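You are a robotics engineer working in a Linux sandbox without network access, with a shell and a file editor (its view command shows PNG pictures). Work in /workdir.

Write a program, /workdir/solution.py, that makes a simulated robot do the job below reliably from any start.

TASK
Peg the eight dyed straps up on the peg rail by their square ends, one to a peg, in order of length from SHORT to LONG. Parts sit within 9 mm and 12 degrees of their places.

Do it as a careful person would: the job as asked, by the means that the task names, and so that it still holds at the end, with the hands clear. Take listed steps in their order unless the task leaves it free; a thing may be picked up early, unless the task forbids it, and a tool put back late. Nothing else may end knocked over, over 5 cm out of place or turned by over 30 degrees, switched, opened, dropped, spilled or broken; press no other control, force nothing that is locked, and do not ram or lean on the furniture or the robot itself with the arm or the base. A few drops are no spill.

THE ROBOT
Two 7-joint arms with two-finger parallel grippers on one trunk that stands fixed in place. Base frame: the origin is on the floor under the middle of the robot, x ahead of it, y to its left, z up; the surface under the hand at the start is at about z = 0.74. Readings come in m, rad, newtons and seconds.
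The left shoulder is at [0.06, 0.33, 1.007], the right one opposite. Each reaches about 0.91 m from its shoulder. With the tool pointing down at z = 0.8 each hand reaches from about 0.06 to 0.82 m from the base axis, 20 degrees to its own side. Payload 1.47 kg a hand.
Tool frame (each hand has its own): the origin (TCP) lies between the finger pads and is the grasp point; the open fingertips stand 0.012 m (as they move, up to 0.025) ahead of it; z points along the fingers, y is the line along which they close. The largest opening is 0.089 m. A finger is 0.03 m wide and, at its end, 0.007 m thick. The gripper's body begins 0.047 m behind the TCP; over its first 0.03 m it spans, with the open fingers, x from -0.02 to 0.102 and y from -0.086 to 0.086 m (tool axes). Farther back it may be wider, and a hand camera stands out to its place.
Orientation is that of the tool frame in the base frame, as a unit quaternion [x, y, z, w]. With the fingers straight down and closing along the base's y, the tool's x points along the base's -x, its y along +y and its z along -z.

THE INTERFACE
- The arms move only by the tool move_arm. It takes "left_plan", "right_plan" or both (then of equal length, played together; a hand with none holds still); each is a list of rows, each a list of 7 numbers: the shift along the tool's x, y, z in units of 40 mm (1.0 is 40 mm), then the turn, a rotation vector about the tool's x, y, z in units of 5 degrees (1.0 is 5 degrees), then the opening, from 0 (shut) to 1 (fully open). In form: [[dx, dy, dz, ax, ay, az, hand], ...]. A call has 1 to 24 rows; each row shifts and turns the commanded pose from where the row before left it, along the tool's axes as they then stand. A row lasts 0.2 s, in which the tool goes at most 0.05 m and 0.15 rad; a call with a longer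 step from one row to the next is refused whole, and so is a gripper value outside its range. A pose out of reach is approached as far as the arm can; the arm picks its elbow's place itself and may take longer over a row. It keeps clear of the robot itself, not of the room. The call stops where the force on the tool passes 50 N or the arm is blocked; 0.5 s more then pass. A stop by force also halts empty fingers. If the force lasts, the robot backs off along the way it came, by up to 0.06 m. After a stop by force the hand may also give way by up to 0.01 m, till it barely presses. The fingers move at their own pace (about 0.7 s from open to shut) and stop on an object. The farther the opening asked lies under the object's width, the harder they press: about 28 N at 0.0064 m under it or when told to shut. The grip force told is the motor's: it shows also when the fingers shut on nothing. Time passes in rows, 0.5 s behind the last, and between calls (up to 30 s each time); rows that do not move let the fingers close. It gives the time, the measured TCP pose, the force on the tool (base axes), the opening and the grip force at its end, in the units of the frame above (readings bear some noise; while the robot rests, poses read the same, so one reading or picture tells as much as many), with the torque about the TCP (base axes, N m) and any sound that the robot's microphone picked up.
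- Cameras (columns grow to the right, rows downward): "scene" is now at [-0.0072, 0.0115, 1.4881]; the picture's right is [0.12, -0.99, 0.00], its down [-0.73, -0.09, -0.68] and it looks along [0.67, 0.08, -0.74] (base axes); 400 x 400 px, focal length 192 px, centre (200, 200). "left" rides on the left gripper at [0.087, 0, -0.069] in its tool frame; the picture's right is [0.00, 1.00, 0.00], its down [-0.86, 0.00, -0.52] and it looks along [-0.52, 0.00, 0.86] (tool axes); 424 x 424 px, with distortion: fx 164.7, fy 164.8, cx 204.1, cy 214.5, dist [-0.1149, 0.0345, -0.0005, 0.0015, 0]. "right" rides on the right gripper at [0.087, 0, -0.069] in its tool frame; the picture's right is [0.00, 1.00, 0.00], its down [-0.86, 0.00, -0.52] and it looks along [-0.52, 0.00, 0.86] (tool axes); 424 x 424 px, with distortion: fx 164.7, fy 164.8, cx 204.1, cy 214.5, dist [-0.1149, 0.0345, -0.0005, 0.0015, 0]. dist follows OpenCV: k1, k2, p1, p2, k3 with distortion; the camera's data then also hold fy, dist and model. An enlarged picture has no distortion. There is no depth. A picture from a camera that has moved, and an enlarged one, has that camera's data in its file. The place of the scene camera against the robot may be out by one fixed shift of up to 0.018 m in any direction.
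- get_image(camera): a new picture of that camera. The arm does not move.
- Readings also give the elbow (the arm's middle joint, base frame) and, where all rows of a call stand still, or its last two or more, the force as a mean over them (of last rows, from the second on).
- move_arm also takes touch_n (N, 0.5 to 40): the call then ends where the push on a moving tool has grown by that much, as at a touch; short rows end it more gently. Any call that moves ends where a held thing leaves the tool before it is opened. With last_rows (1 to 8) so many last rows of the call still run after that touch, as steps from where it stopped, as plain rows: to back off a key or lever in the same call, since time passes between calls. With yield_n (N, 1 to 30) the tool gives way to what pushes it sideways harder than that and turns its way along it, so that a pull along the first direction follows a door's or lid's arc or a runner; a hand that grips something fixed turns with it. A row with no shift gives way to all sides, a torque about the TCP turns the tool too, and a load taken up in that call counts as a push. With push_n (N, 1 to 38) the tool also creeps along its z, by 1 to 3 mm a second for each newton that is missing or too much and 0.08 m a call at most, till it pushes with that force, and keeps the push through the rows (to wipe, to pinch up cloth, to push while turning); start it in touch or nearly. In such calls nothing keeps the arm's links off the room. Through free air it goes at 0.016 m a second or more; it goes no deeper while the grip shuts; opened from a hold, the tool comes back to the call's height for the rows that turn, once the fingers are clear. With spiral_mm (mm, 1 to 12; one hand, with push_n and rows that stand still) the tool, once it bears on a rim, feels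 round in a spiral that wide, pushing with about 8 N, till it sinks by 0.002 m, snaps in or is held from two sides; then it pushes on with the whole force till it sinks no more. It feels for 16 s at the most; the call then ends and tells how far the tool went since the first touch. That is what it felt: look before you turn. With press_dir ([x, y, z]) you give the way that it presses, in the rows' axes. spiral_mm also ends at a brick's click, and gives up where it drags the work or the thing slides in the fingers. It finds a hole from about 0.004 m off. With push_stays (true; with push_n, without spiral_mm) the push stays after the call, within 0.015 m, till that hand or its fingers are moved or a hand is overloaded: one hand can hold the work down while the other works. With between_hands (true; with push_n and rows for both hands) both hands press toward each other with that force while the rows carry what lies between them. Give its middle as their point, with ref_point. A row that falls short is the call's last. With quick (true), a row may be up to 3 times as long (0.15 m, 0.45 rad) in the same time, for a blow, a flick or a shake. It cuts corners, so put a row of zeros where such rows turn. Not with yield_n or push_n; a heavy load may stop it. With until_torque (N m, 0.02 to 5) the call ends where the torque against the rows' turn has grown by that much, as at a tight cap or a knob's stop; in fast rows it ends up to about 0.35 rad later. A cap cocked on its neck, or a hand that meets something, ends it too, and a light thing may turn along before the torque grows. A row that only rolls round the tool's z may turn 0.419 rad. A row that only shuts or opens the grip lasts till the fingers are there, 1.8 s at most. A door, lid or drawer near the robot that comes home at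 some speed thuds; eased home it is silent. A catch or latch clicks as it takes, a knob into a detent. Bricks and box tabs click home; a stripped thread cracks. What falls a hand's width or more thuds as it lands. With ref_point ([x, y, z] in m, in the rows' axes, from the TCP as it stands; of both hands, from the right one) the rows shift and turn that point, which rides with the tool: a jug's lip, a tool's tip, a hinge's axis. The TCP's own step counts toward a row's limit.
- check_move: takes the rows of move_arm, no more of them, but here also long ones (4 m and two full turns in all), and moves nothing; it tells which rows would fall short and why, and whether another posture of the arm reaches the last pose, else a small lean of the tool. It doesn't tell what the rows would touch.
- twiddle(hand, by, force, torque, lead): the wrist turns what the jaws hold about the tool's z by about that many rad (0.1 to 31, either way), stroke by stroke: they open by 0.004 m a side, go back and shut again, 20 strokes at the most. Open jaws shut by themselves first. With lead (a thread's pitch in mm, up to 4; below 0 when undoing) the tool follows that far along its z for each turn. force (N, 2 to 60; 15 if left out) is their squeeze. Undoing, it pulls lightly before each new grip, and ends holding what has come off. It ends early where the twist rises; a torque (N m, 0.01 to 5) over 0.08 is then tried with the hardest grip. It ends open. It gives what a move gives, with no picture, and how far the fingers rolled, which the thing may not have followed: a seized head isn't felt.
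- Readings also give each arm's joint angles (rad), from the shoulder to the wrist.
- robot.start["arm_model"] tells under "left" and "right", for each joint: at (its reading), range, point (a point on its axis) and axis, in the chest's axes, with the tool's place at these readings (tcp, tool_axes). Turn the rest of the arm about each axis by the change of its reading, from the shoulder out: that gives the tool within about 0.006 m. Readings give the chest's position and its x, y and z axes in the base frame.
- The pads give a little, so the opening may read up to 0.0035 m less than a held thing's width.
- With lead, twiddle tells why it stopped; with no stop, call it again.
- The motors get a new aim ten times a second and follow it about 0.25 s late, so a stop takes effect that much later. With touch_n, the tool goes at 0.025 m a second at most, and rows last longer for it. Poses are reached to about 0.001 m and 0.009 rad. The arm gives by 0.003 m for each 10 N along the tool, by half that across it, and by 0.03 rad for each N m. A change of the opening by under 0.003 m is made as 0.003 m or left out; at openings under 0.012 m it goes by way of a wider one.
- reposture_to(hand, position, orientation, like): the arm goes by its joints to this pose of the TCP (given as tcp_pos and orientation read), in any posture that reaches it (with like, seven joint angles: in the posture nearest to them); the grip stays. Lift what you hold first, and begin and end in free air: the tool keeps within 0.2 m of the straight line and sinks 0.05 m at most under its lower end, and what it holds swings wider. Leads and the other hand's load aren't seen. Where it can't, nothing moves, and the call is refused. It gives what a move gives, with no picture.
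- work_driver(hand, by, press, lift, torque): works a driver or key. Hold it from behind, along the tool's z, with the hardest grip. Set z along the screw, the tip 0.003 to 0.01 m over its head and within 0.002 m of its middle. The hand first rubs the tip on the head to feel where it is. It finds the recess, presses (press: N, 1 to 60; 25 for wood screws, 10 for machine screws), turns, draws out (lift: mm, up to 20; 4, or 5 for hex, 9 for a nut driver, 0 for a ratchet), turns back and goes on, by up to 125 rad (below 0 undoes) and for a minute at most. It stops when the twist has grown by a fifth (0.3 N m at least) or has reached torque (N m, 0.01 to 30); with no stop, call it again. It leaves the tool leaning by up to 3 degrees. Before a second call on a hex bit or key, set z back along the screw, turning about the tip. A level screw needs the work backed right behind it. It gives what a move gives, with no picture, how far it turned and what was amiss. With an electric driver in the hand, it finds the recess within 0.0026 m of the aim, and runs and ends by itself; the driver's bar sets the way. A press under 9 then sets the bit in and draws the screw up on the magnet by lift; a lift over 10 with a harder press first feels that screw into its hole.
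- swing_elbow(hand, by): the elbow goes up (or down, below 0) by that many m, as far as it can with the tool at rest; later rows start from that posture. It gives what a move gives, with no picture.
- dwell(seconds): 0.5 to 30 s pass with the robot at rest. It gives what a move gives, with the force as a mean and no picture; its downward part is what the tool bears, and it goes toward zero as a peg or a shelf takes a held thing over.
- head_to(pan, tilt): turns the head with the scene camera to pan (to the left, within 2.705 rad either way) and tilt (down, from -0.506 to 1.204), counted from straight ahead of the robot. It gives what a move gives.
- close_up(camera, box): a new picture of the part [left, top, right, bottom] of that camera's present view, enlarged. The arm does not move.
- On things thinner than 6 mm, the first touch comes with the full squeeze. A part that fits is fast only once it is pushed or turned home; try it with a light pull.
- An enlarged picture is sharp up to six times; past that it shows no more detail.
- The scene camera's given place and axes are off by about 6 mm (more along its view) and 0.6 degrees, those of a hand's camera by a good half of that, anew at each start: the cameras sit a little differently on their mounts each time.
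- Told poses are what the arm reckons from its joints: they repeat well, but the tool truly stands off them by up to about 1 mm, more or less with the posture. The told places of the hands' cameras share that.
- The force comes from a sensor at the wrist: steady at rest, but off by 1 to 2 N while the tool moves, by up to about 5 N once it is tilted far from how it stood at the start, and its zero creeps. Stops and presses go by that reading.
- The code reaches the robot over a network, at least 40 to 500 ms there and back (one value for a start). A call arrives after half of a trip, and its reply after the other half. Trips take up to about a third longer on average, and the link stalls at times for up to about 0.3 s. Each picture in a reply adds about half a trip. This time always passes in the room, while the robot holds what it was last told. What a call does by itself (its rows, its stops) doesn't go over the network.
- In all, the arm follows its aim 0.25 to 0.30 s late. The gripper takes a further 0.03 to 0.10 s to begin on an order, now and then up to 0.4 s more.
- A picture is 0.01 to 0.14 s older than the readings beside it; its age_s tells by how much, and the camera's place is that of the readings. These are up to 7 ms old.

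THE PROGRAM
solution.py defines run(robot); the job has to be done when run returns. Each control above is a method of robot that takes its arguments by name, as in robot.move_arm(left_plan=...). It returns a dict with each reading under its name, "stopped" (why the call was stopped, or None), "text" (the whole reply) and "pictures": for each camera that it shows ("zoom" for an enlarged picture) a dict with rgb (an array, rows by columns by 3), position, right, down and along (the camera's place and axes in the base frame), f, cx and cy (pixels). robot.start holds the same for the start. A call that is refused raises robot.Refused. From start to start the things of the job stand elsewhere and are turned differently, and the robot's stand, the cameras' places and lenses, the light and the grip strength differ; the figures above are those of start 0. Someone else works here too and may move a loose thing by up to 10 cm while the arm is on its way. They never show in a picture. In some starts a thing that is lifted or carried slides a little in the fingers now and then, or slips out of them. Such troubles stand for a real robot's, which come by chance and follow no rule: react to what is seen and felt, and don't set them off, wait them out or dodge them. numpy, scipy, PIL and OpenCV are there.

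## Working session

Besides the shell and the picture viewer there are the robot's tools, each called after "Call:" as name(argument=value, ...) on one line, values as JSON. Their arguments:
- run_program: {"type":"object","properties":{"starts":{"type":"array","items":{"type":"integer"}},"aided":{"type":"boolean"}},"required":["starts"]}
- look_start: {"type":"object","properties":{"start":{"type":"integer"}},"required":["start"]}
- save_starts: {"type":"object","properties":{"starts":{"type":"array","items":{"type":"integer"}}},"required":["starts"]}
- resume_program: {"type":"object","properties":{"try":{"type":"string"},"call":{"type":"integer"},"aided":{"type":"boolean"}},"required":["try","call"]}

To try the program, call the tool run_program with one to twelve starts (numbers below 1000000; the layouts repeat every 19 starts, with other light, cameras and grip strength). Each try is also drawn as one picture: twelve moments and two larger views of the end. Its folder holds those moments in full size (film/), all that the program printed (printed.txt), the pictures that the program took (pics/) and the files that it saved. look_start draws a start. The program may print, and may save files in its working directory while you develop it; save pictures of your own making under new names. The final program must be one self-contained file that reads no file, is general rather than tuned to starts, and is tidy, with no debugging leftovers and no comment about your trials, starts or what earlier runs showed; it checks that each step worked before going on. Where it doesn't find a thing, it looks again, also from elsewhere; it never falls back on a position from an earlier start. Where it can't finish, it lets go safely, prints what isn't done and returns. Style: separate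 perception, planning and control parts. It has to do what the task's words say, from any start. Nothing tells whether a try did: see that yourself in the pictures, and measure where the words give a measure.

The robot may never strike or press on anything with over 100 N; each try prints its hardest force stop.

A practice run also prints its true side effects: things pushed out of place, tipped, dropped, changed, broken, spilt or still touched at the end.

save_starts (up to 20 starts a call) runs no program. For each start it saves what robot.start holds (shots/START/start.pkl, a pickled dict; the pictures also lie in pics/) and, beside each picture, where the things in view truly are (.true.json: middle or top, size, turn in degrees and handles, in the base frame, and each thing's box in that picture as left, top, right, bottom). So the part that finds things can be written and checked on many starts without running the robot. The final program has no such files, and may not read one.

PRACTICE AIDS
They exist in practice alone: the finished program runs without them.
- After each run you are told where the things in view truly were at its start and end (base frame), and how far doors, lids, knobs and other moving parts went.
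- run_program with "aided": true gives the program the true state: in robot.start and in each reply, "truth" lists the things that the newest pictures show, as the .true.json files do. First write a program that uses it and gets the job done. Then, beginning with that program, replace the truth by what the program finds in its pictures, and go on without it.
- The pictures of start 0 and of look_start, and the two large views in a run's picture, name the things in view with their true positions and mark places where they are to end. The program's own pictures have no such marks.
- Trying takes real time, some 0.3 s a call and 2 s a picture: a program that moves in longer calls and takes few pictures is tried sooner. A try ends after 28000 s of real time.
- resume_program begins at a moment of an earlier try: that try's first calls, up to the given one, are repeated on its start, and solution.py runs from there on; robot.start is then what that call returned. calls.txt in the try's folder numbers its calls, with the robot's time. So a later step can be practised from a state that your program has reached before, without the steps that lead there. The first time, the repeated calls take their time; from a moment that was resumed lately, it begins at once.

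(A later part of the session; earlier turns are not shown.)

```bash
cd /workdir && cat dev/src/c_plan.py dev/src/d_ctl.py
```

```text
# ======================================================================================= planning

PARK = np.array([0.1, -0.8, 0.0, 2.2, 0.0, 1.6, -2.2])
LIMIT_MARGIN = 0.2
TRANSIT_GAP, WORK_GAP = 0.025, 0.004
FINGER_BALLS = 6
PRESS_GAP, TOUCH_OVERRUN = 0.007, 0.0017      # before a peg's tail, and past it once it is felt
PRESS_STROKE, PRESS_TRAVEL = 0.016, 0.0105    # asked of the arm, and needed at the peg's tail
STRETCHED, MOST_INWARD = 0.5, 0.98            # the elbow's bend, and its swivel

# Leans that take a hand in under the rail, and whether its camera is then on top.
LOW_HOLDS = [(0, False), (0.35, False), (0.6, False), (0.6, True), (0.8, True), (0.95, True)]


def hand_balls(opening):
    """Balls (x, y, z, radius) that cover a hand, in its tool frame; the fingers come first."""
    half = opening / 2
    paired = [(0.011, half + 0.003, 0.020, 0.005), (-0.011, half + 0.003, 0.020, 0.005),
              (0, half + 0.002, -0.002, 0.015), (0, half + 0.015, -0.028, 0.018),
              (0, 0.043 + 0.6 * half, -0.048, 0.015), (0, 0.026, -0.072, 0.032),
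              (0, 0.022, -0.10, 0.036), (0, 0.012, -0.135, 0.042), (0, 0.04, -0.17, 0.016),
              (-0.046, 0.015, -0.092, 0.017), (-0.046, 0.015, -0.112, 0.017),
              (0.086, 0.007, -0.078, 0.018)]
    single = [(0.058, 0, -0.105, 0.016), (0, 0, -0.17, 0.044), (0, 0, -0.21, 0.044),
              (0, 0, -0.255, 0.047)]
    return np.array([(x, y * s, z, r) for x, y, z, r in paired for s in (1, -1)] + single)


class Arm:
    """Kinematics and bulk of one arm. Postures are rows of seven joint angles."""

    def __init__(self, start, hand):
        model = start["arm_model"][hand]
        chest = np.array(start["chest position"])
        self.side = SIDE[hand]
        self.at = np.array(model["at"])
        self.low, self.high = np.array(model["range"]).T
        self.points = np.array(model["point"]) + chest
        self.axes = unit(np.array(model["axis"]))
        self.cross = [np.cross(np.eye(3), axis) for axis in self.axes]
        self.tool = Pose(model["tcp"] + chest,
                         Rotation.from_matrix(np.transpose(model["tool_axes"])).as_matrix())

    def forward(self, q):
        """Tool positions, tool axes, joint points and joint axes of the postures."""
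        R, t = np.tile(np.eye(3), (len(q), 1, 1)), np.zeros((len(q), 3))
        points, axes = np.zeros((2, len(q), 7, 3))
        for i, cross in enumerate(self.cross):
            points[:, i], axes[:, i] = R @ self.points[i] + t, R @ self.axes[i]
            angle = (q[:, i] - self.at[i])[:, None, None]
            R = R @ (np.eye(3) + np.sin(angle) * cross + (1 - np.cos(angle)) * (cross @ cross))
            t = points[:, i] - R @ self.points[i]
        return R @ self.tool.p + t, R @ self.tool.R, points, axes

    def pose(self, posture):
        p, R = self.forward(posture[None])[:2]
        return Pose(p[0], R[0])

    def solve(self, pose, q, rounds):
        """The postures nearest to q that reach the pose, and which of them do."""
        low, high = self.low + LIMIT_MARGIN, self.high - LIMIT_MARGIN
        for _ in range(rounds):
            p, R, points, axes = self.forward(q)
            D = pose.R @ R.transpose(0, 2, 1)
            spin = (D - D.transpose(0, 2, 1))[:, (2, 0, 1), (1, 2, 0)]
            spin = unit(spin) * np.arctan2(norm(spin), np.einsum("nii->n", D) - 1)[:, None]
            error = np.c_[pose.p - p, 0.3 * spin]
            J = np.concatenate([np.cross(axes, p[:, None] - points), 0.3 * axes], 2)
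            damping = (1e-6 + 0.02 * norm(error) ** 2)[:, None, None] * np.eye(6)
            step = J @ np.linalg.solve(J.transpose(0, 2, 1) @ J + damping, error[..., None])
            step /= np.maximum(1, 2 * abs(step).max(1, keepdims=True))
            q = np.clip(q + step[..., 0], low, high)
        return q, norm(error) < 5e-4

    def swivel(self, q):
        """How far the elbow is swung outward from upright, about the line to the wrist."""
        shoulder, elbow, wrist = self.forward(q)[2][:, (1, 3, 4)].transpose(1, 0, 2)
        line = unit(wrist - shoulder)
        up = unit(UP - line * line[:, 2:])
        return self.side * np.arctan2(*((elbow - shoulder) * [np.cross(up, line), up]).sum(2))

    def balls(self, q, carried):
        """Centres and radii of balls over the tool (given in its frame) and then the links."""
        p, R, points, axes = self.forward(q)
        shoulder, upper, elbow, wrist = points[:, 1:5].transpose(1, 0, 2)
        fore = axes[:, 4] * ((elbow - wrist) * axes[:, 4]).sum(1, keepdims=True)
        a, b, c = (axes[:, 1::2] * self.side).transpose(1, 0, 2)
        links = [(wrist + 0.058 * c, 0.048), (wrist - 0.012 * c, 0.05),
                 (wrist + 0.15 * fore + 0.058 * c, 0.048), (wrist + 0.3 * fore + 0.015 * c, 0.052),
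                 (wrist + 0.47 * fore, 0.05), (wrist + 0.63 * fore + 0.02 * b, 0.058),
                 ((elbow + wrist) / 2 + 0.35 * fore + 0.06 * b, 0.06), (elbow + 0.065 * b, 0.06),
                 (elbow, 0.06), (0.2 * shoulder + 0.8 * upper, 0.06),
                 (0.45 * shoulder + 0.55 * upper - 0.03 * a, 0.062),
                 (0.7 * shoulder + 0.3 * upper - 0.07 * a, 0.065), (shoulder - 0.075 * a, 0.07),
                 (shoulder, 0.075), (shoulder - 0.1 * UP, 0.08), (shoulder - 0.2 * UP, 0.08)]
        on_tool = p[:, None] + carried[:, :3] @ R.transpose(0, 2, 1)
        centres = np.concatenate([on_tool, np.stack([centre for centre, _ in links], 1)], 1)
        return centres, np.r_[carried[:, 3], [radius for _, radius in links]]


def furniture(rail, hung, lying):
    """The frame and the boxes (low corner, high corner) in it that the arms keep off."""
    if rail is None:
        return Pose(), np.array([[(0.5, -2, 0), (2, 2, 1.08)], [(-1, 0.62, 0), (2, 2, 2)],
                                 [(-1, -2, 0), (2, -0.62, 2)]])
    end, table = (COUNT - 1) / 2 * PEG_PITCH, TABLE - rail.pose.p[2]
    boxes = [[(0.002, -end - 0.1, -0.022), (0.03, end + 0.1, 0.03)], [(0.16, -2, -1), (2, 2, 1)]]
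    for s in (1, -1):
        boxes += [[(-0.002, s * (end + 0.032), -1), (0.04, s * (end + 0.072), 0)],
                  [(-0.24, s * (end + 0.032), -1), (0, s * (end + 0.072), table + 0.015)],
                  [(-2, s * 0.72, -1), (2, s * 2, 1)]]
    if lying:
        ends = rail.pose.inverse() @ np.vstack([strap.at([0, 1]) for strap in lying])
        boxes.append([ends.min(0) - (0.01, 0.03, 1), ends.max(0) + (0.01, 0.03, 0.001)])
    for index in range(COUNT):
        y = end - index * PEG_PITCH
        boxes.append([(PEG_TAIL[0], y - 0.007, PEG_TIP[1]), (0.012, y + 0.007, PEG_TAIL[1])])
        if index in hung:
            boxes.append([(-0.004, y - 0.012, SEAT[1] - hung[index]), (0.002, y + 0.012, 0)])
    return rail.pose, np.sort(boxes, 1)


class Space:
    """What one arm may do, with what it holds, among the furniture and beside the other arm."""

    def __init__(self, arms, hand, other_posture, obstacles, opening=OPENING, load=None):
        self.arm, (self.frame, self.boxes) = arms[hand], obstacles
        self.random = np.random.default_rng(0)
        self.carried = hand_balls(opening)
        self.working = FINGER_BALLS
        self.loaded = load is not None
        if self.loaded:
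            spine = load.at(np.linspace(0.03, 0.97, 8))
            self.carried = np.r_[np.c_[spine, np.full(len(spine), 0.014)], self.carried]
            self.working += len(spine)
        centres, radii = arms[OTHER[hand]].balls(other_posture[None], hand_balls(OPENING))
        mast = [(-0.04, 0, z) for z in np.arange(0.8, 1.6, 0.1)]
        self.others, self.other_radii = np.r_[centres[0], mast], np.r_[radii, [0.1] * len(mast)]

    def gap(self, q, at_work=False):
        """The least clearance of each posture. At work, fingers and load may touch things."""
        centres, radii = self.arm.balls(q, self.carried[self.working if at_work else 0:])
        gap = centres[..., 2] - TABLE
        local = self.frame.inverse() @ centres
        for low, high in self.boxes:
            gap = np.minimum(gap, norm(local - np.clip(local, low, high)))
        squares = ((centres ** 2).sum(2)[..., None] - 2 * centres @ self.others.T
                   + (self.others ** 2).sum(1))
        gap = np.minimum(gap, (np.sqrt(abs(squares)) - self.other_radii).min(2) - 0.008)
        own = norm(centres[:, :-12, None] - centres[:, None, -7:]) - radii[-7:]
        gap[:, :-12] = np.minimum(gap[:, :-12], own.min(2))
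        elbow_room = 0.15 * (self.arm.swivel(q) + MOST_INWARD)
        return np.minimum((gap - radii)[:, :-3].min(1), elbow_room)

    def trace(self, q, poses):
        """Follow straight tool moves from postures q at poses[0]: the last postures and a cost."""
        cost = np.zeros(len(q))
        for start, end in zip(poses[:1] + poses, poses):
            if np.isinf(cost).all():
                break
            steps = int(norm(end.p - start.p) / 0.04 + norm(start.turn_to(end)) / 0.2) + 1
            for share in np.arange(1, steps + 1) / steps:
                before = q
                q, reached = self.arm.solve(start.toward(end, share), q, 5)
                gap = self.gap(q, at_work=True)
                spare = np.minimum(q - self.arm.low, self.arm.high - q)
                strain = (12 * (np.clip(0.6 - spare, 0, 1) ** 2).sum(1) + 2 * norm(q - before)
                          + 3 * np.clip(1 - gap / 0.04, 0, 1) ** 2)
                cost = np.where(reached & (gap > WORK_GAP), np.maximum(cost, strain), np.inf)
        return q, cost

    def postures(self, poses):
        """All ways to make these straight moves: first postures, last postures and costs."""
        seeds = np.random.default_rng(0).uniform([-0.5, -0.6, -1.8, 0.8, -2.6, -1.2, -2.8],
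                                                 [2.2, 1.5, 1.2, 2.6, 2.6, 1.8, 2.8], (80, 7))
        first, reached = self.arm.solve(poses[0], seeds, 30)
        first = first[reached]
        last, cost = self.trace(first, poses)
        good = np.isfinite(cost)
        return first[good], last[good], cost[good]

    def way_out(self, posture):
        """A tool pose close by that has more room, if this posture has hardly any; else None."""
        here, best, most = self.arm.pose(posture), None, self.gap(posture[None])[0]
        ways = [-here.R[:, 2], *product((-1, 0), (-1, 0, 1), (0, 1))] if most < WORK_GAP else []
        for way in ways:
            pose = here.moved(0.02 * unit(np.array(way)))
            q, reached = self.arm.solve(pose, posture[None], 6)
            if reached[0] and self.gap(q)[0] > most + 0.001:
                best, most = pose, self.gap(q)[0]
        return best

    def path(self, start, goal):
        """Postures from start to goal with free straight joint moves between them, or None."""
        ends = np.array([start, goal])
        margin = min(TRANSIT_GAP, self.gap(ends).min() - 0.002)
        tools = self.arm.forward(ends)[0]
        slack = 0.07 if self.loaded else 0.25

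        def reach(a, b):
            """The postures from a toward b that are free, and whether that is all of them."""
            q = np.linspace(a, b, int(abs(b - a).max() / 0.04) + 2)
            p = self.arm.forward(q)[0]
            near = ((p > tools.min(0) - slack) & (p < tools.max(0) + slack)).all(1)
            free = near & (self.gap(q) > margin)
            return (q, True) if free.all() else (q[:max(free.argmin(), 1)], False)

        def shortened(route):
            dense = np.vstack([np.linspace(a, b, 5)[1:] for a, b in zip(route, route[1:])])
            result = [start]
            while len(dense):
                k = next((k for k in range(len(dense) - 1, 0, -1)
                          if reach(result[-1], dense[k])[1]), 0)
                result.append(dense[k])
                dense = dense[k + 1:]
            return result

        if reach(start, goal)[1]:
            return [start, goal]
        random, first, last = self.random, self.arm.pose(start), self.arm.pose(goal)
        trees = [[[start]], [[goal]]]
        for attempt in range(300):
            share, spread = random.uniform(), min(1.0, 0.15 + attempt / 100)
            aim = first.toward(last, share).moved(random.normal([-0.03, 0, 0.03], 0.1) * spread)
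            seed = start + share * (goal - start) + random.normal(0, spread, 7)
            target = self.arm.solve(aim @ turned(*random.normal(0, spread / 2, 3)), seed[None], 6)
            target, routes = target[0][0], [None, None]
            for k in (0, 1) if attempt % 2 else (1, 0):
                route = min(trees[k], key=lambda route: norm(route[-1] - target))
                free, joined = reach(route[-1], target)
                target = free[-1 if joined else 2 * len(free) // 3]
                routes[k] = route + [target]
                trees[k].append(routes[k])
            if joined:
                return shortened(routes[0] + routes[1][-2::-1])
        return None


@dataclass
class Grasp:
    """A hold on a strap's edges, so far from its square end. The tool leans toward the point (or
    away, if below 0), and has its camera on the point's side unless reversed."""
    station: float
    lean: float
    reverse: bool = False

    def on(self, strap):
        """The tool's pose in the strap's frame, with the fingertips as deep as the table lets."""
        bite = np.clip((strap.pose @ [self.station, 0, 0])[2] - TABLE, 0.0015, 0.011)
        reach = (bite - FINGER_WIDTH / 2 * abs(np.sin(self.lean))) / np.cos(self.lean)
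        return (Pose([self.station, 0, 0]) @ turned(y=-self.lean) @ turned(z=np.pi * self.reverse)
                @ Pose([0, 0, reach - FINGER_AHEAD]))


@dataclass
class Carry:
    """A way to move a strap, to its peg or else its slot, and the posture to begin in."""
    cost: float
    hand: str
    grasp: Grasp
    to_peg: bool
    posture: np.ndarray

    def grasps(self, length):
        """Its grasp, then others a little farther along the strap, either way."""
        stations = self.grasp.station + np.array([-0.018, 0.018, -0.036, 0.036])
        least = least_station(length) if self.to_peg else 0.012
        return [self.grasp] + [replace(self.grasp, station=station) for station in stations
                               if least < station < length - 0.04]


def least_station(length):
    """A hold nearer to the square end leaves the peg no room, or the point out of view."""
    return max(0.04, length - 0.125)


def centred(held):
    """A strap, in the tool's frame, once the closing fingers have set it straight between them."""
    along, across = unit(held.pose.R[:, 0] * (1, 0, 1)), (0, np.sign(held.pose.R[1, 1]), 0)
    axes = np.column_stack([along, across, np.cross(along, across)])
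    return replace(held, pose=Pose(held.pose.p * (1, 0, 1), axes))


def facing(tool, mount, strap):
    """The tool's pose once it is turned about its camera so that this faces the strap."""
    camera = tool @ mount
    ray = unit(unit(camera.inverse() @ strap.at([0, 1])).sum(0))
    return camera @ turned(*np.cross((0, 0, 1), ray)) @ mount.inverse()


def fetch_moves(rail, strap, tool):
    """Tool poses: looking at the strap, over it, at it, lifted, drawn out from the rail, clear."""
    at = strap.pose @ tool
    over = at.moved(0.025 * UP)
    hover = at.moved(rail.shift(-np.clip(rail.depth(at.p) + 0.12, 0, 0.2), 0, 0.07))
    under = np.clip(rail.depth(np.r_[strap.at([0, 1]), [at.p + rail.shift(0.06)]]).max() + 0.06,
                    0, None)
    drawn = over.moved(rail.shift(-under))
    return [hover, over, at, over, drawn, drawn.moved(0.06 * UP)]


def hang_moves(rail, peg, held):
    """Tool poses: before the peg, lowered, under it, in it, upright in it, withdrawn.
    A strap that was taken with a lean goes in aslant, which keeps the wrist off the table."""
    lean = np.arcsin(-held.pose.R[2, 0])
    upright = rail.seat(peg) @ held.pose.inverse()
    aslant = rail.seat(peg) @ turned(y=np.clip(0.6 * lean, 0, 0.2)) @ held.pose.inverse()
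    way_in = [(-0.05, 0.01), (-0.035, -0.027), (-0.004, -0.027), (-0.002, 0)]
    return ([aslant.moved(rail.shift(ahead, 0, up)) for ahead, up in way_in]
            + [upright.moved(rail.shift(-0.001)), upright.moved(rail.shift(-0.06, 0, 0.015))])


def press_moves(rail, peg, side, swing, dip):
    """Tool poses of the shut hand, camera uppermost: waiting, near the peg's tail, pressing it."""
    R = (rail.pose @ turned(z=-side * swing) @ turned(y=np.pi / 2 + dip) @ turned(z=np.pi)).R
    edge = [0, -side * (FINGER_THICKNESS - 0.001), FINGER_AHEAD + 0.001]
    touching = Pose(rail.peg(peg, PEG_TAIL) - R @ edge, R)
    return [touching.moved(rail.shift(-0.035, 0, 0.01) - 0.03 * R[:, 2]),
            touching.moved(rail.shift(-PRESS_GAP)), touching.moved(rail.shift(PRESS_STROKE))]


def plan_carries(spaces, postures, rail, strap, peg, slot):
    """Ways to carry a strap, the best first: to its peg or, for one that lies awkwardly, back to
    its slot on the rest."""
    def carries(grasps, to_peg):
        for hand, grasp in product(HANDS, grasps):
            tool = grasp.on(strap)
            first, last, cost = spaces[hand].postures(fetch_moves(rail, strap, tool))
            if not len(first):
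                continue
            stage, _, delivery = spaces[hand].postures(
                hang_moves(rail, peg, replace(strap, pose=tool.inverse())) if to_peg
                else fetch_moves(rail, slot, tool)[::-1])
            if len(stage):
                cost += 0.15 * norm(first - postures[hand]) + 2 * (last[:, 3] < STRETCHED)
                cost += (delivery + 0.5 * norm(last[:, None] - stage)).min(1) + 2 * abs(grasp.lean)
                yield Carry(cost.min(), hand, grasp, to_peg, first[cost.argmin()])

    middle, raised = strap.length / 2 - 0.008, strap.at(0.5)[2] > TABLE + REST_HEIGHT / 2
    ways = [([Grasp(middle, lean) for lean in np.radians([0, 8, 15, 22] if raised else [0])], True)]
    if not strap.is_near(slot):
        holds = product((middle, strap.length - 0.038, 0.02), (1, -1), LOW_HOLDS)
        ways.append(([Grasp(station, sign * lean, reverse != (sign < 0))
                      for station, sign, (lean, reverse) in holds], False))
    tumbled = abs(strap.pose.R[2, 0]) > 0.05 and not slot.covers(strap.at([0.25, 0.5]))
    for way in reversed(ways) if tumbled else ways:
        yield from sorted(carries(*way), key=lambda carry: carry.cost)


def behind_rest(slot, strap):
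    """How far a strap lies behind the rest that has this slot."""
    away = slot.pose.R[:, 0] * np.sign(slot.pose.R[0, 0])
    return ((strap.at([0, 1]) - slot.at(0.5)) @ away).min() - REST_DEPTH / 2


def drag_way(rail, spot, room, others):
    """How to drag a spot of a strap: out from under the rail and away from the stand's feet, but
    within the room behind the rest and short of the other straps."""
    left = (rail.pose.inverse() @ spot)[1]
    from_foot = left - np.sign(left) * SIGN_OFFSET
    aside = 0.035 * np.sign(from_foot) * (abs(from_foot) < 0.07)
    for other in others:
        ahead, beside, _ = ((other.at(np.linspace(0, 1, 9)) - spot) @ rail.pose.R).T
        room = (-ahead - 0.04).min(initial=room, where=(ahead < 0) & (abs(beside - aside) < 0.06))
    return rail.shift(-max(min(rail.depth(spot) + 0.1, room), 0.01), aside)


def plan_drag(spaces, rail, strap, slot, others):
    """A way to drag a fallen strap into the open with the fingertips, turning its point to the
    robot: the hand, its first posture and its poses, of which the third and fourth touch."""
    heading = rail.pose.R.T @ strap.pose.R[:, 0]
    askew = np.arctan2(heading[1], -heading[0])
    for most, station, swing, (lean, reverse), hand in product(
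            (1.1, 0.6, 0), (strap.length - 0.022, strap.length / 2, 0.015), (0, 0.4, -0.4),
            LOW_HOLDS[1:], HANDS):
        spot, turn = strap.pose @ [station, 0, 0], np.clip(1.4 * askew, -most, most)
        way = drag_way(rail, spot, behind_rest(slot, strap) - STRAP_WIDTH / 2, others)
        first, last = (Strap(Pose(point, rail.pose.R) @ turned(z=yaw) @ turned(y=np.pi), 0)
                       for point, yaw in ((spot, swing - turn / 2), (spot + way, swing + turn / 2)))
        tool = Grasp(-TIP_CORNER[0] / np.cos(lean), lean, reverse).on(first)
        moves = fetch_moves(rail, first, tool)[:3] + fetch_moves(rail, last, tool)[2::-1]
        postures, _, cost = spaces[hand].postures(moves)
        if len(postures):
            return hand, postures[(cost + 0.3 * norm(postures - PARK)).argmin()], moves
    return None


def plan_press(space, rail, peg):
    """The tool poses that press a peg open and the posture to begin them in, or None."""
    toward = rail.pose.R.T @ (rail.peg(peg) - space.arm.points[0])
    outstretched = np.degrees(np.arctan2(-space.arm.side * toward[1], toward[0])), 14
    best, least = None, np.inf
    for place, (swing, dip) in enumerate([(35, 25), (45, 30), (35, 40), (55, 40), outstretched]):
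        poses = press_moves(rail, peg, space.arm.side, *np.radians([swing, dip]))
        first, _, cost = space.postures(poses if dip > 14 else poses[:2])
        cost += 0.3 * norm(first - PARK) + 0.5 * place
        if len(first) and cost.min() < least:
            best, least = (poses, first[cost.argmin()]), cost.min()
    return best


def distinct(straps, lengths):
    """One sighting of each strap: the first that is of one of these lengths, or else the first."""
    straps = sorted(straps, key=lambda strap: all(abs(strap.length - length) > SAME_LENGTH
                                                  for length in lengths))
    return [strap for k, strap in enumerate(straps)
            if not any(other.covers(strap.at([0.4, 0.6])) for other in straps[:k])]


def rank(straps, pegs):
    """The length that belongs in each peg, unless the straps' order is in doubt."""
    lengths = sorted(strap.length for strap in straps[:COUNT])
    if len(lengths) < COUNT or np.diff(lengths).min() < SAME_LENGTH:
        return {}
    return dict(zip(pegs, lengths))


def assign(straps, lengths, known):
    """For each peg, the strap that seems to be of its length; a fallen one may be foreshortened.
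    In doubt, a strap is taken to lie where it was known to."""
    pegs = list(lengths)
    errors = np.subtract.outer([strap.length for strap in straps], list(lengths.values()))
    errors = np.sqrt(np.minimum(abs(errors) / (5 * SAME_LENGTH), 1))
    stayed = np.reshape([peg in known and known[peg].covers(strap.at([0.1, 0.9]))
                         for strap, peg in product(straps, pegs)], errors.shape)
    return {pegs[j]: replace(straps[i], length=lengths[pegs[j]])
            for i, j in zip(*linear_sum_assignment(errors - 0.3 * stayed)) if errors[i, j] < 1}


# ======================================================================================== control

STRIDES = (0.9, 0.45, 0.2, 0.2)    # of the joints in one step; the shortest is all but straight
HEAD_TILT = 0.85
TEST_PULL = 0.0035
SEAT_TOLERANCE = (0.008, 0.0055, 0.0055)
DRAG_OPENING, DRAG_PRESS = 0.0125, 0.002
TRIES = 16                         # for each strap


class Body:
    """The robot's moves, readings and cameras."""

    def __init__(self, robot):
        self.robot, self.reading = robot, robot.start
        self.arms = {hand: Arm(robot.start, hand) for hand in HANDS}
        self.aim = {hand: self.pose(hand) for hand in HANDS}
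        self.opening = {hand: min(self.width(hand), FULL_OPENING) for hand in HANDS}
        self.cameras = {name: View(picture) for name, picture in robot.start["pictures"].items()}
        self.mount = {hand: self.pose(hand).inverse() @ self.cameras[hand].pose for hand in HANDS}
        self.correction = {name: Pose() for name in self.cameras}

    def pose(self, hand):
        return Pose(self.reading[hand + "_tcp_pos"],
                    Rotation.from_quat(self.reading[hand + "_orientation"]).as_matrix())

    def posture(self, hand):
        return np.array(self.reading[hand + "_joint angles"])

    def force(self, hand):
        return np.array(self.reading[hand + "_contact_force"])

    def width(self, hand):
        return self.reading[hand + "_grip_width"]

    def is_laden(self, hand):
        return self.opening[hand] == 0 and self.width(hand) > STRAP_THICKNESS / 2

    def holds_edges(self, hand):
        return self.is_laden(hand) and abs(self.width(hand) - STRAP_WIDTH) < 0.004

    def call(self, control, **arguments):
        try:
            return getattr(self.robot, control)(**arguments)
        except self.robot.Refused as refusal:
            raise Setback(f"{control} was refused: {refusal}") from None

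    def rest(self):
        self.reading = self.call("dwell", seconds=0.5)

    def grip(self, hand, opening):
        self.opening[hand] = opening
        row = [0.0] * 6 + [opening / FULL_OPENING]
        self.reading = self.call("move_arm", **{hand + "_plan": [row]})

    def move(self, hand, goal, pace=0.015, touch=None):
        """Move the tool straight, by pace in a row. Tells whether it went all the way."""
        start = self.aim[hand]
        way, turn = goal.p - start.p, start.turn_to(goal)
        count = min(24, int(max(norm(way) / pace, norm(turn) / (4 * pace))) + 1)
        rows = [[*(way @ start.toward(goal, k / count).R / count / 0.04).tolist(),
                 *(np.degrees(turn) / count / 5).tolist(), self.opening[hand] / FULL_OPENING]
                for k in range(count)]
        guard = {"touch_n": touch} if touch else {}
        laden = self.is_laden(hand)
        self.reading = self.call("move_arm", **{hand + "_plan": rows}, **guard)
        if laden and not self.is_laden(hand):
            self.aim[hand] = self.pose(hand)
            raise Setback("the strap slipped from the fingers")
        if not self.reading["stopped"]:
            self.aim[hand] = goal
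            return True
        share = (self.pose(hand).p - start.p) @ way / max(way @ way, 1e-9)
        on_line = touch and norm(way) > 0.005
        self.aim[hand] = start.toward(goal, share) if on_line else self.pose(hand)
        return False

    def shift(self, hand, by, **how):
        return self.move(hand, self.aim[hand].moved(by), **how)

    def glide(self, hand, poses, **how):
        for pose in poses:
            if not self.move(hand, pose, **how):
                raise Setback(f"the {hand} hand was stopped: {self.reading['stopped']}")

    def is_in(self, hand, posture):
        postures = np.array([self.posture(hand), posture])
        now, wanted = self.arms[hand].balls(postures, hand_balls(OPENING))[0]
        return norm(now - wanted).max() < 0.04

    def follow(self, hand, path, stride):
        """Go by the joints through these postures. Tells whether the arm kept to them."""
        for start, end in zip(path, path[1:]):
            for posture in np.linspace(start, end, int(abs(end - start).max() / stride) + 2)[1:]:
                goal = self.arms[hand].pose(posture)
                try:
                    self.reading = self.call(
                        "reposture_to", hand=hand, position=goal.p.tolist(), like=posture.tolist(),
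                        orientation=Rotation.from_matrix(goal.R).as_quat().tolist())
                except Setback:
                    if stride > min(STRIDES):
                        return False
                    self.move(hand, goal)
                self.aim[hand] = self.pose(hand) if self.reading["stopped"] else goal
                if self.reading["stopped"]:
                    raise Setback(f"the {hand} arm was stopped: {self.reading['stopped']}")
                if not self.is_in(hand, posture):
                    return False
        return True

    def turn_head(self, pan, tilt):
        self.reading = self.call("head_to", pan=pan, tilt=tilt)
        self.cameras["scene"] = View(self.call("get_image", camera="scene")["pictures"]["scene"])

    def look(self, name, points, margin=8):
        """An enlarged view that takes in these points, with a margin in pixels."""
        camera = self.cameras[name]
        if name in HANDS:
            camera.pose = self.pose(name) @ self.mount[name]
        told = camera.pose @ self.correction[name].inverse() @ camera.pose.inverse() @ points
        pixels, size = camera.pixels(told).reshape(-1, 2), len(camera.rgb)
        low, high = np.clip([pixels.min(0) - margin, pixels.max(0) + margin], 0, size)
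        side = int(max((high - low).max(), size / 6))
        left, top = np.clip((low + high - side) / 2, 0, size - side).astype(int).tolist()
        reply = self.call("close_up", camera=name, box=[left, top, left + side, top + side])
        return View(reply["pictures"]["zoom"], self.correction[name])
```

View /workdir/runs/041_start608068/film.png

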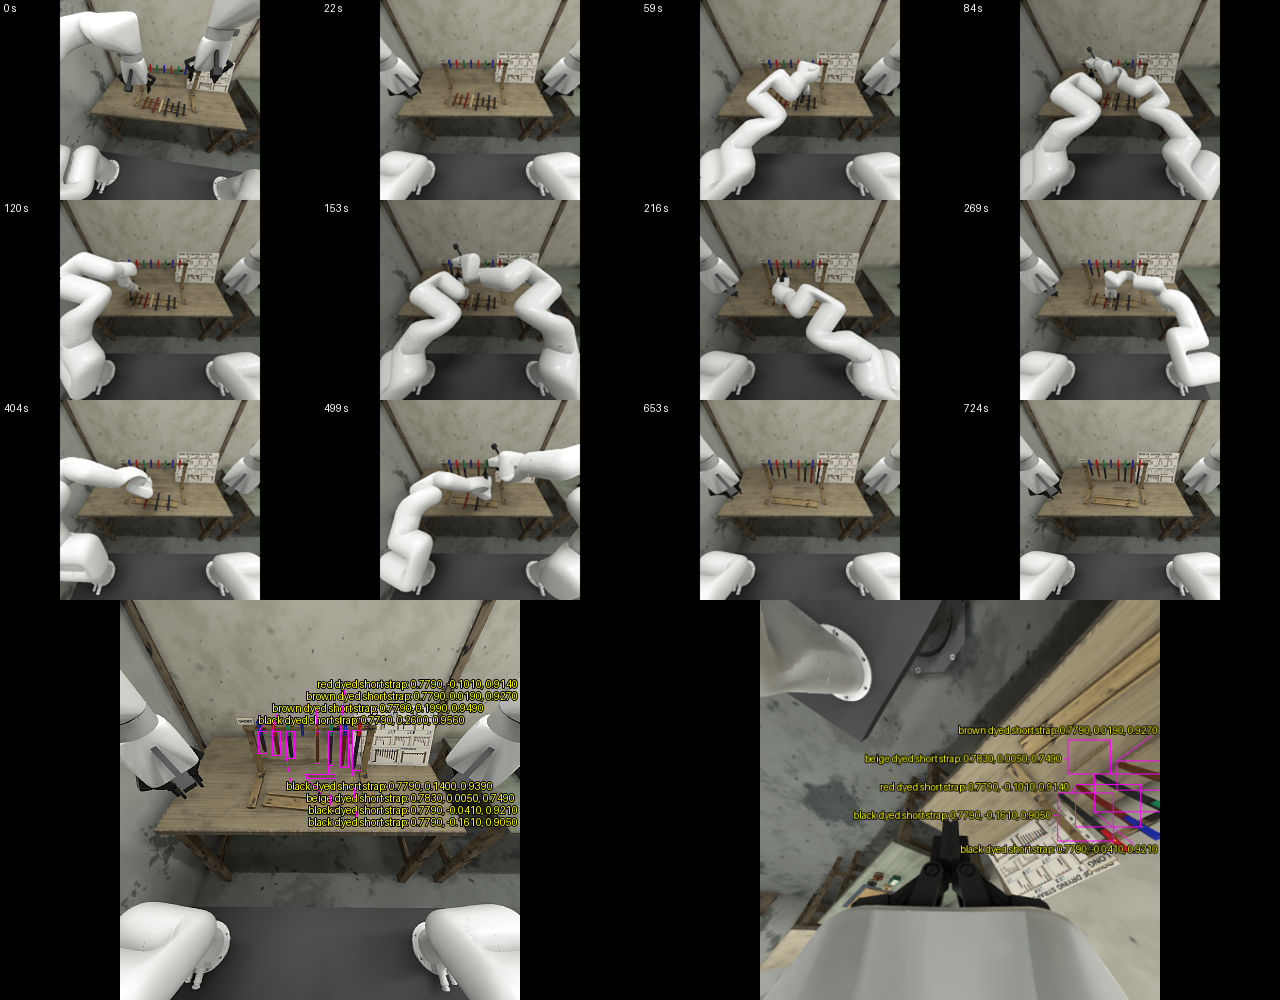

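View /workdir/runs/041_start608068/pics/407_zoom.png

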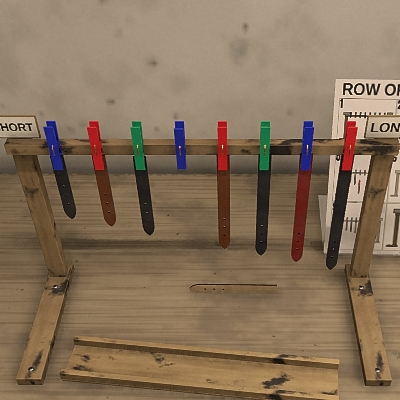

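```bash
cd /workdir && python3 - <<'E'
from PIL import Image, ImageDraw
import json
ids=[408,409,413,420,421,422,423,428,429,430,431,412]
W=Image.new('RGB',(4*400,3*400))
for k,i in enumerate(ids):
    im=Image.open(f'runs/041_start608068/pics/{i}_zoom.png').convert('RGB').resize((400,400))
    ImageDraw.Draw(im).text((4,4),str(i),fill=(255,255,0))
    W.paste(im,((k%4)*400,(k//4)*400))
W.save('/tmp/m.png')
E
grep -n "left the tool" runs/041_start608068/calls.txt | head; sed -n 1,3p runs/041_start608068/calls.txt | cut -c1-200; ls dev; ls runs | tail -30
```

```text
1 1.5 s move_arm
2 3.1 s move_arm
3 4.8 s reposture_to
aid1.py
an.sh
bak
base.py
build.sh
data.py
e1.py
e2.py
e3.py
e4.py
ed.py
fault1.py
kin.py
lib0.py
lint.py
log1.py
m2.py
mont.py
p1.py
p10.py
p11.py
p12.py
p13.py
p14.py
p15.py
p16.py
p17.py
p18.py
p19.py
p2.py
p20.py
p21.py
p22.py
p23.py
p24.py
p25.py
p26.py
p27.py
p28.py
p3.py
p4.py
p5.py
p6.py
p7.py
p8.py
p9.py
resume.py
rp.py
showlog.py
sl2.py
slip.py
src
sumtr.py
t1.py
t10.py
t11.py
t2.py
t3.py
t4.py
t5.py
t6.py
t7.py
t8.py
t9.py
truth.py
tv.py
vis.py
x1.py
037_start6668
038_start25
038_start28
038_start33
038_start6668
039_start6668
040_start114135
040_start133024
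040_start152178
040_start171027
040_start190143
040_start209069
040_start228146
040_start247035
040_start285251
040_start304030
040_start323224
040_start95058
041_start437057
041_start456022
041_start475253
041_start494066
041_start513223
041_start551188
041_start570227
041_start589248
041_start608068
041_start627260
041_start684149
041_start703069
```

View /tmp/m.png

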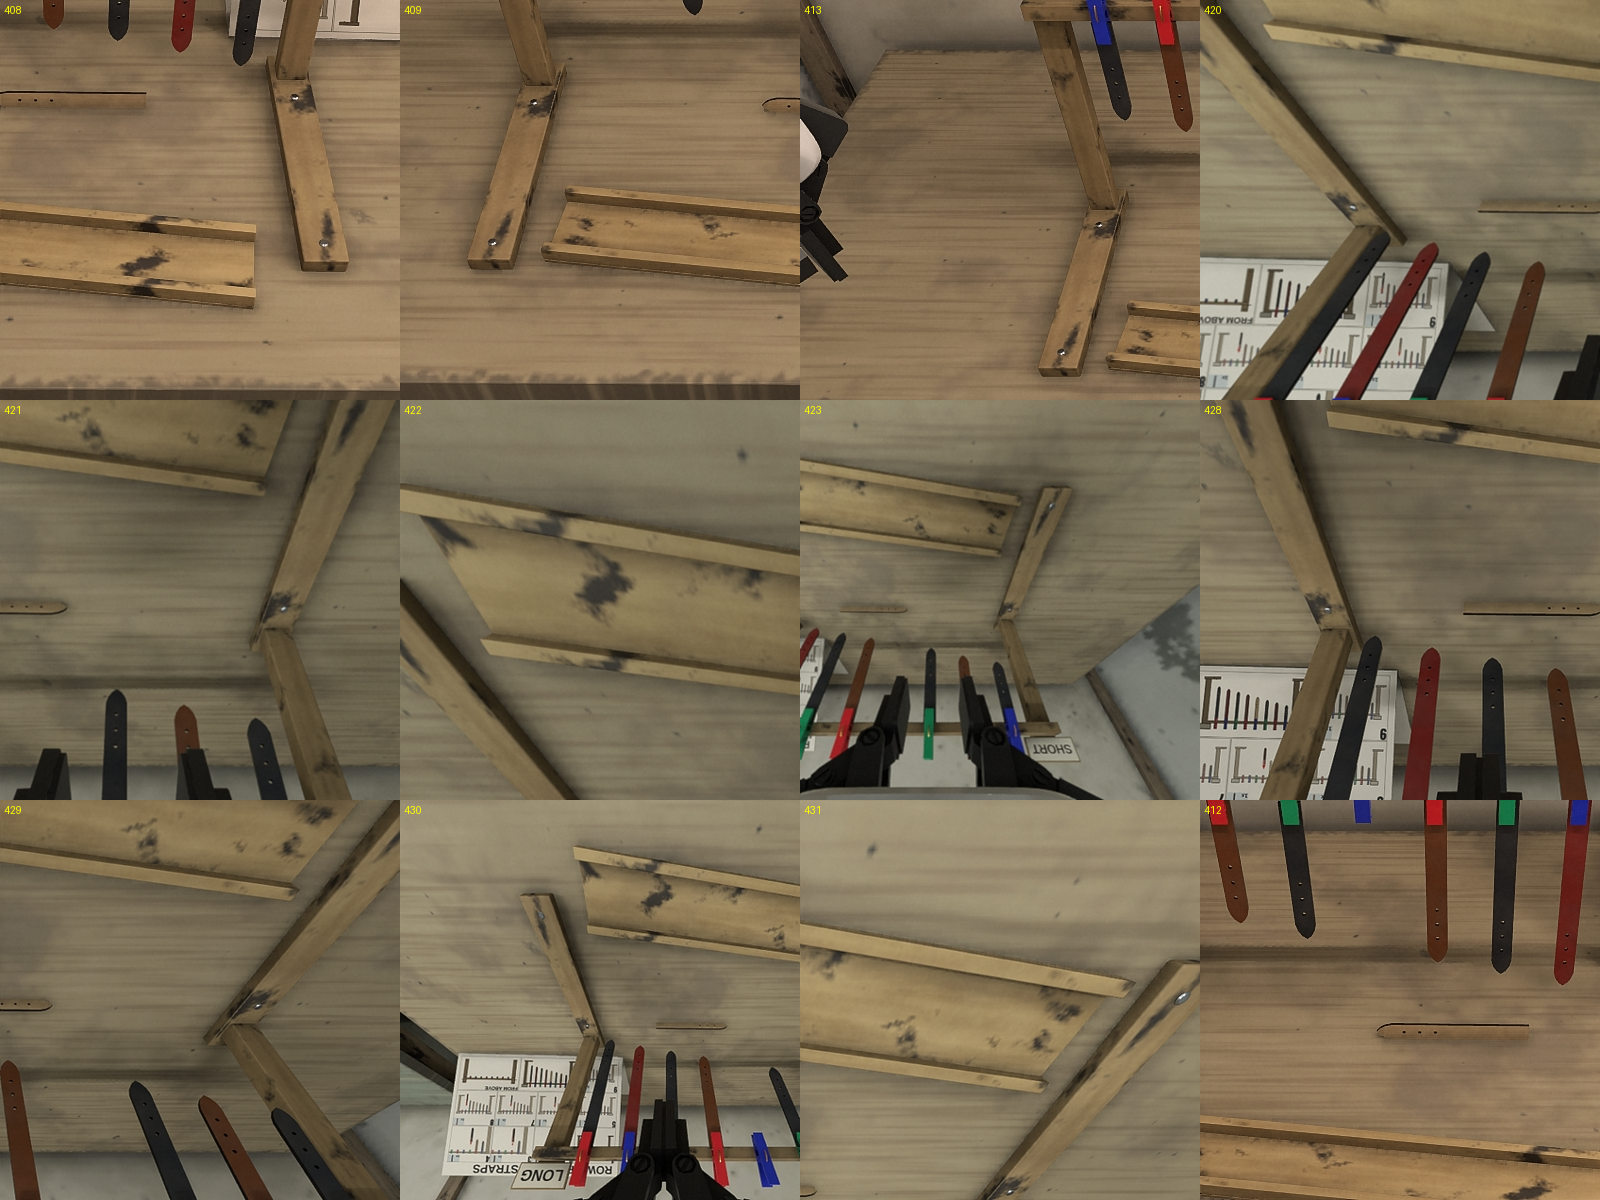

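```bash
cd /workdir && cat dev/build.sh dev/an.sh dev/ed.py dev/fault1.py dev/log1.py; echo ------; cat dev/rp.py; echo -----; cat dev/resume.py | head -50; ls runs/041_start608068/pics | grep png | tr '\n' ' '; cat runs/041_start608068/pics/408_zoom.json
```

```text
#!/bin/bash
cd /workdir
case $1 in
final) cat dev/src/[a-e]_*.py > solution.py;;
log) cat dev/src/[a-e]_*.py dev/log1.py > solution.py;;
fault) cat dev/src/[a-e]_*.py dev/log1.py dev/fault1.py > solution.py; echo "FAULTS=$2" >> solution.py;;
esac
python3 -c "import ast;ast.parse(open('solution.py').read())"
#!/bin/bash
for d in /workdir/runs/$1*; do echo "$(basename $d) hung $(grep -c '> bring' $d/trace.txt) felt $(grep '> open_peg' $d/trace.txt | awk '{printf "%.1f ",$NF*1000}') $(grep -E 'SETBACK|REFUSED|STRAYED|SOUND' $d/trace.txt | cut -c1-110 | tr '\n' ';')"; done

def sub(p,*pairs):
    p='/workdir/dev/src/'+p; s=open(p).read()
    for a,b in pairs:
        assert s.count(a)==1,(p,a); s=s.replace(a,b)
    open(p,'w').write(s)
def between(p,a,b,new):
    p='/workdir/dev/src/'+p; s=open(p).read(); i=s.index(a); j=s.index(b,i) if b else len(s)
    open(p,'w').write(s[:i]+new+s[j:])


_ap=Job.approach; _pick=Job.pick; _aim=Job.take_aim; _tr=Job.travel; _ins=Job.insert
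def approach(s,peg):
    s.fault=FAULTS.pop(peg,('',)); s.aims=0
    if s.fault[0]=='moved': s.lying[peg]=replace(s.lying[peg],pose=s.lying[peg].pose.moved(s.fault[1]))
    return _ap(s,peg)
def slip(s,h):
    note('FAULT slip'); n=s.fault[2]; s.fault=('',); b=s.body
    b.reading=b.call('move_arm',**{h+'_plan':[[0]*6+[0.0225/0.089]]*n+[[0]*7]*3})
def insert(s,h,moves,presses):
    if s.fault[0]=='under':
        a=s.body.aim[h]; s.body.move(h,Pose(a.p,(turned(x=s.fault[1],y=s.fault[2])@a).R)); drop(s,h); raise Setback('fault')
    if s.fault[:2]==('slip',3): slip(s,h)
    return _ins(s,h,moves,presses)
def drop(s,h): note('FAULT drop'); s.fault=('',); s.body.grip(h,0.026); s.body.rest(); s.body.grip(h,0)
def pick(s,h,strap,moves):
    _pick(s,h,strap,moves)
    if s.fault[0]=='slide':
        d=Pose([s.fault[1],0,0.013])@turned(y=np.radians(s.fault[2]))@Pose([0,0,-0.013]); note('FAULT',s.fault)
        note('true',fmt(s.held)); s.held=replace(s.held,pose=d@s.held.pose)
    if s.fault[0]=='lift': drop(s,h); raise Setback('fault')
def travel(s,h,q):
    if s.body.is_laden(h) and s.fault[0]=='mid':
        _tr(s,h,(q+s.body.posture(h))/2); drop(s,h); raise Setback('fault')
    return _tr(s,h,q)
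def take_aim(s,h,peg):
    s.aims+=1
    if s.fault[0]=='stage': drop(s,h)
    if s.fault[:2]==('slip',s.aims): slip(s,h)
    return _aim(s,h,peg)
Job.approach,Job.pick,Job.take_aim,Job.travel,Job.insert=approach,pick,take_aim,travel,insert

import pickle,traceback,time
_out=open('trace.txt','w'); LOG=[]
def note(*a): _out.write(' '.join(map(str,a))+'\n'); _out.flush()
_call=Body.call
def call(self,control,**k):
    try: r=_call(self,control,**k)
    except Setback as e: note('REFUSED',e,k); raise
    if control=='close_up':
        fn=[f.name for f in traceback.extract_stack() if f.name not in('wrapped','<listcomp>')][-3]
        LOG.append(dict(tag=(fn,),cam=k['camera'],box=k['box'],pic=r['pictures']['zoom'],truth=r.get('truth'),cor=self.correction[k['camera']].p,reading={a:b for a,b in self.reading.items() if a not in('pictures','truth','text')}))
        note('pic',len(LOG)-1,fn,k['camera'])
    h=k.get('hand') or ('left' if 'left_plan' in k else 'right' if 'right_plan' in k else None)
    if h: note(f"t{r['time']:.1f}",control[:4],h[0],r[h+'_tcp_pos'],'F',r[h+'_contact_force'],'w',r[h+'_grip_width'],'dq %.2f'%abs(np.array(k['like'])-r[h+'_joint angles']).max() if 'like' in k else '',(r['stopped'] or '')[:150],*[f'SOUND {v}' for a,v in r.items() if 'sound' in a and v])
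    return r
Body.call=call
def fmt(x):
    if isinstance(x,Strap): return f'S({(x.pose.p*1000).round(1).tolist()} d{x.pose.R[:,0].round(3).tolist()} L{x.length*1000:.1f})'
    if isinstance(x,Carry): return f'{x.hand} {x.grasp.station:.3f} {np.degrees(x.grasp.lean):.0f} rev={x.grasp.reverse} peg={x.to_peg}'
    if isinstance(x,Rail): return f'Rail({x.pose.p.round(4).tolist()} {np.degrees(x.pose.R[1,0]):.2f})'
    if isinstance(x,Pose): return str(x.p.round(4).tolist())
    if isinstance(x,(list,tuple)) and x and isinstance(x[0],Strap): return '\n     '+'\n     '.join(map(fmt,x))
    if isinstance(x,(float,np.floating)): return f'{x:.4f}'
    return str(x) if isinstance(x,(str,int,bool,np.bool_,type(None))) else '_'
def wrap(f,name):
    def wrapped(*a,**k):
        if name in('approach','survey','put_down','drag'): note('=====',name,*map(fmt,a))
        try: r=f(*a,**k)
        except Setback as e: note('SETBACK',name,e); raise
        note('>',name,*[fmt(x) for x in a if fmt(x)!='_'],'->',fmt(r)); return r
    return wrapped
for n in 'fit_rail mount_correction read_sign find_lying find_held hangs'.split(): globals()[n]=wrap(globals()[n],n)
for n in 'bring survey scan_table open_peg approach put_down drag'.split(): setattr(Job,n,wrap(getattr(Job,n),n))
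_follow=Body.follow
def follow(s,*a):
    r=_follow(s,*a)
    if not r: note('STRAYED',a[0],a[2],s.posture(a[0]).tolist())
    return r
Body.follow=follow
_run=run
def run(robot):
    try: _run(robot)
    finally: note('cpu',time.process_time()); pickle.dump(LOG,open('log.pkl','wb'))
------
import glob,pickle,re,sys
exec(''.join(open(f).read() for f in sorted(glob.glob('/workdir/dev/src/[a-e]_*.py'))))
from showlog import mont
def S(m):
    p=np.array(eval(m[0]))/1000; a=unit(np.array(eval(m[1]))); y=unit(np.cross(a,UP))
    return Strap(Pose(p,np.column_stack([a,y,np.cross(a,y)])),float(m[2])/1000)
RX=r'S\((\[.*?\]) d(\[.*?\]) L([\d.]+)\)'
def events(pats):
    for d in sorted(sum([glob.glob('/workdir/runs/'+p) for p in pats],[])):
        L=pickle.load(open(d+'/log.pkl','rb')); pics=[]; name=d.split('/')[-1].replace('start',''); k=0
        V=lambda i: View(L[i]['pic'],Pose(L[i]['cor']))
        for l in open(d+'/trace.txt'):
            if l.startswith('pic'):
                pic=int(l.split()[1]); pics=pics+[pic] if 'scan_table' in l else []
            elif l.startswith('===== survey'): k=0
            elif l.startswith('> fit_rail') and '-> Rail' in l:
                m=re.search(r'-> Rail\((\[.*\]) (.*)\)',l); rail=Rail(turned(z=np.radians(float(m[2]))).moved(eval(m[1])))
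            elif l.startswith('> scan_table'):
                ah,span={2:(-0.11,0.8),6:(-0.1,1.3),4:(-0.095,0.86)}[len(pics)]
                yield 'scan',f'{name}#{pics[0]}',(lambda pics=pics,ah=ah,span=span:Overhead([V(i) for i in pics],np.r_[rail.pose.p[:2],0.761]+rail.shift(ah),span)),k; pics=[]; k+=1
            elif l.startswith('> find_lying'):
                m=re.findall(RX,l); yield 'lying',f'{name}#{pic}',V(pic),[S(x) for x in m]
            elif l.startswith('> hangs'):
                m=re.findall(RX,l)[0]; yield 'hangs',f'{name}#{pic}',V(pic),(Strap(Pose(np.array(eval(m[0]))/1000,rail.seat(0).R),float(m[2])/1000),'True' in l)
def fs(s): return 'None' if s is None else '(%.0f,%.0f,%.0f th%.0f s%.2f L%.0f)'%(*s.at(.5)*1000,np.degrees(np.arctan2(-s.pose.R[1,0],-s.pose.R[0,0])),s.pose.R[2,0],s.length*1000)
def draw(v,straps,c=(255,255,0),im=None):
    im=np.clip(v.rgb*1.2,0,255).astype(np.uint8).copy() if im is None else im
    for s in straps:
        if s is not None:
            for p in v.pixels(s.pose@outline(s.length)[0]): cv2.circle(im,tuple(int(x) for x in np.round(p)),1,c,-1)
    return im
-----

def fake_start(robot):
    st=robot.start; M={'left': ([0.0875, 0.00078, -0.07082], [0.18976, 0.18986, -0.68116, -0.68115]), 'right': ([0.08577, -0.00133, -0.06964], [0.18993, 0.18986, -0.68111, -0.68115])}
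    for h in HANDS:
        c=Pose(st[h+'_tcp_pos'],Rotation.from_quat(st[h+'_orientation']).as_matrix())@Pose(M[h][0],Rotation.from_quat(M[h][1]).as_matrix())
        st['pictures'][h]=dict(position=c.p,right=c.R[:,0],down=c.R[:,1],along=c.R[:,2],f=164.7,fy=164.8,cx=204.1,cy=214.5,dist=np.array([-0.1149,0.0345,0,0,0]),rgb=np.zeros((424,424,3),np.uint8))
    st['pictures']['scene']=robot.get_image(camera='scene')['pictures']['scene']
000_left.png 000_right.png 000_scene.png 008_scene.png 009_zoom.png 010_zoom.png 014_zoom.png 015_zoom.png 022_zoom.png 023_zoom.png 027_zoom.png 028_zoom.png 036_zoom.png 049_zoom.png 057_zoom.png 076_zoom.png 080_zoom.png 091_zoom.png 103_zoom.png 110_zoom.png 126_zoom.png 129_zoom.png 141_zoom.png 152_zoom.png 158_zoom.png 173_zoom.png 176_zoom.png 186_zoom.png 197_zoom.png 203_zoom.png 213_zoom.png 214_zoom.png 215_zoom.png 216_zoom.png 217_zoom.png 218_zoom.png 219_zoom.png 220_zoom.png 221_zoom.png 225_zoom.png 226_zoom.png 227_zoom.png 228_zoom.png 234_zoom.png 235_zoom.png 236_zoom.png 237_zoom.png 245_zoom.png 257_zoom.png 262_zoom.png 276_zoom.png 279_zoom.png 286_zoom.png 296_zoom.png 302_zoom.png 316_zoom.png 319_zoom.png 326_zoom.png 337_zoom.png 342_zoom.png 356_zoom.png 359_zoom.png 366_zoom.png 378_zoom.png 383_zoom.png 397_zoom.png 400_zoom.png 407_zoom.png 408_zoom.png 409_zoom.png 410_zoom.png 412_zoom.png 413_zoom.png 414_zoom.png 415_zoom.png 416_zoom.png 420_zoom.png 421_zoom.png 422_zoom.png 423_zoom.png 428_zoom.png 429_zoom.png 430_zoom.png 431_zoom.png {"position": [-0.0081, 0.0001, 1.486], "right": [0.0018, -1.0, 0.0], "down": [-0.7509, -0.0014, -0.6604], "along": [0.6604, 0.0012, -0.7509], "f": 1050.8, "cx": 67.5, "cy": 223.4, "age_s": 0.079}
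```

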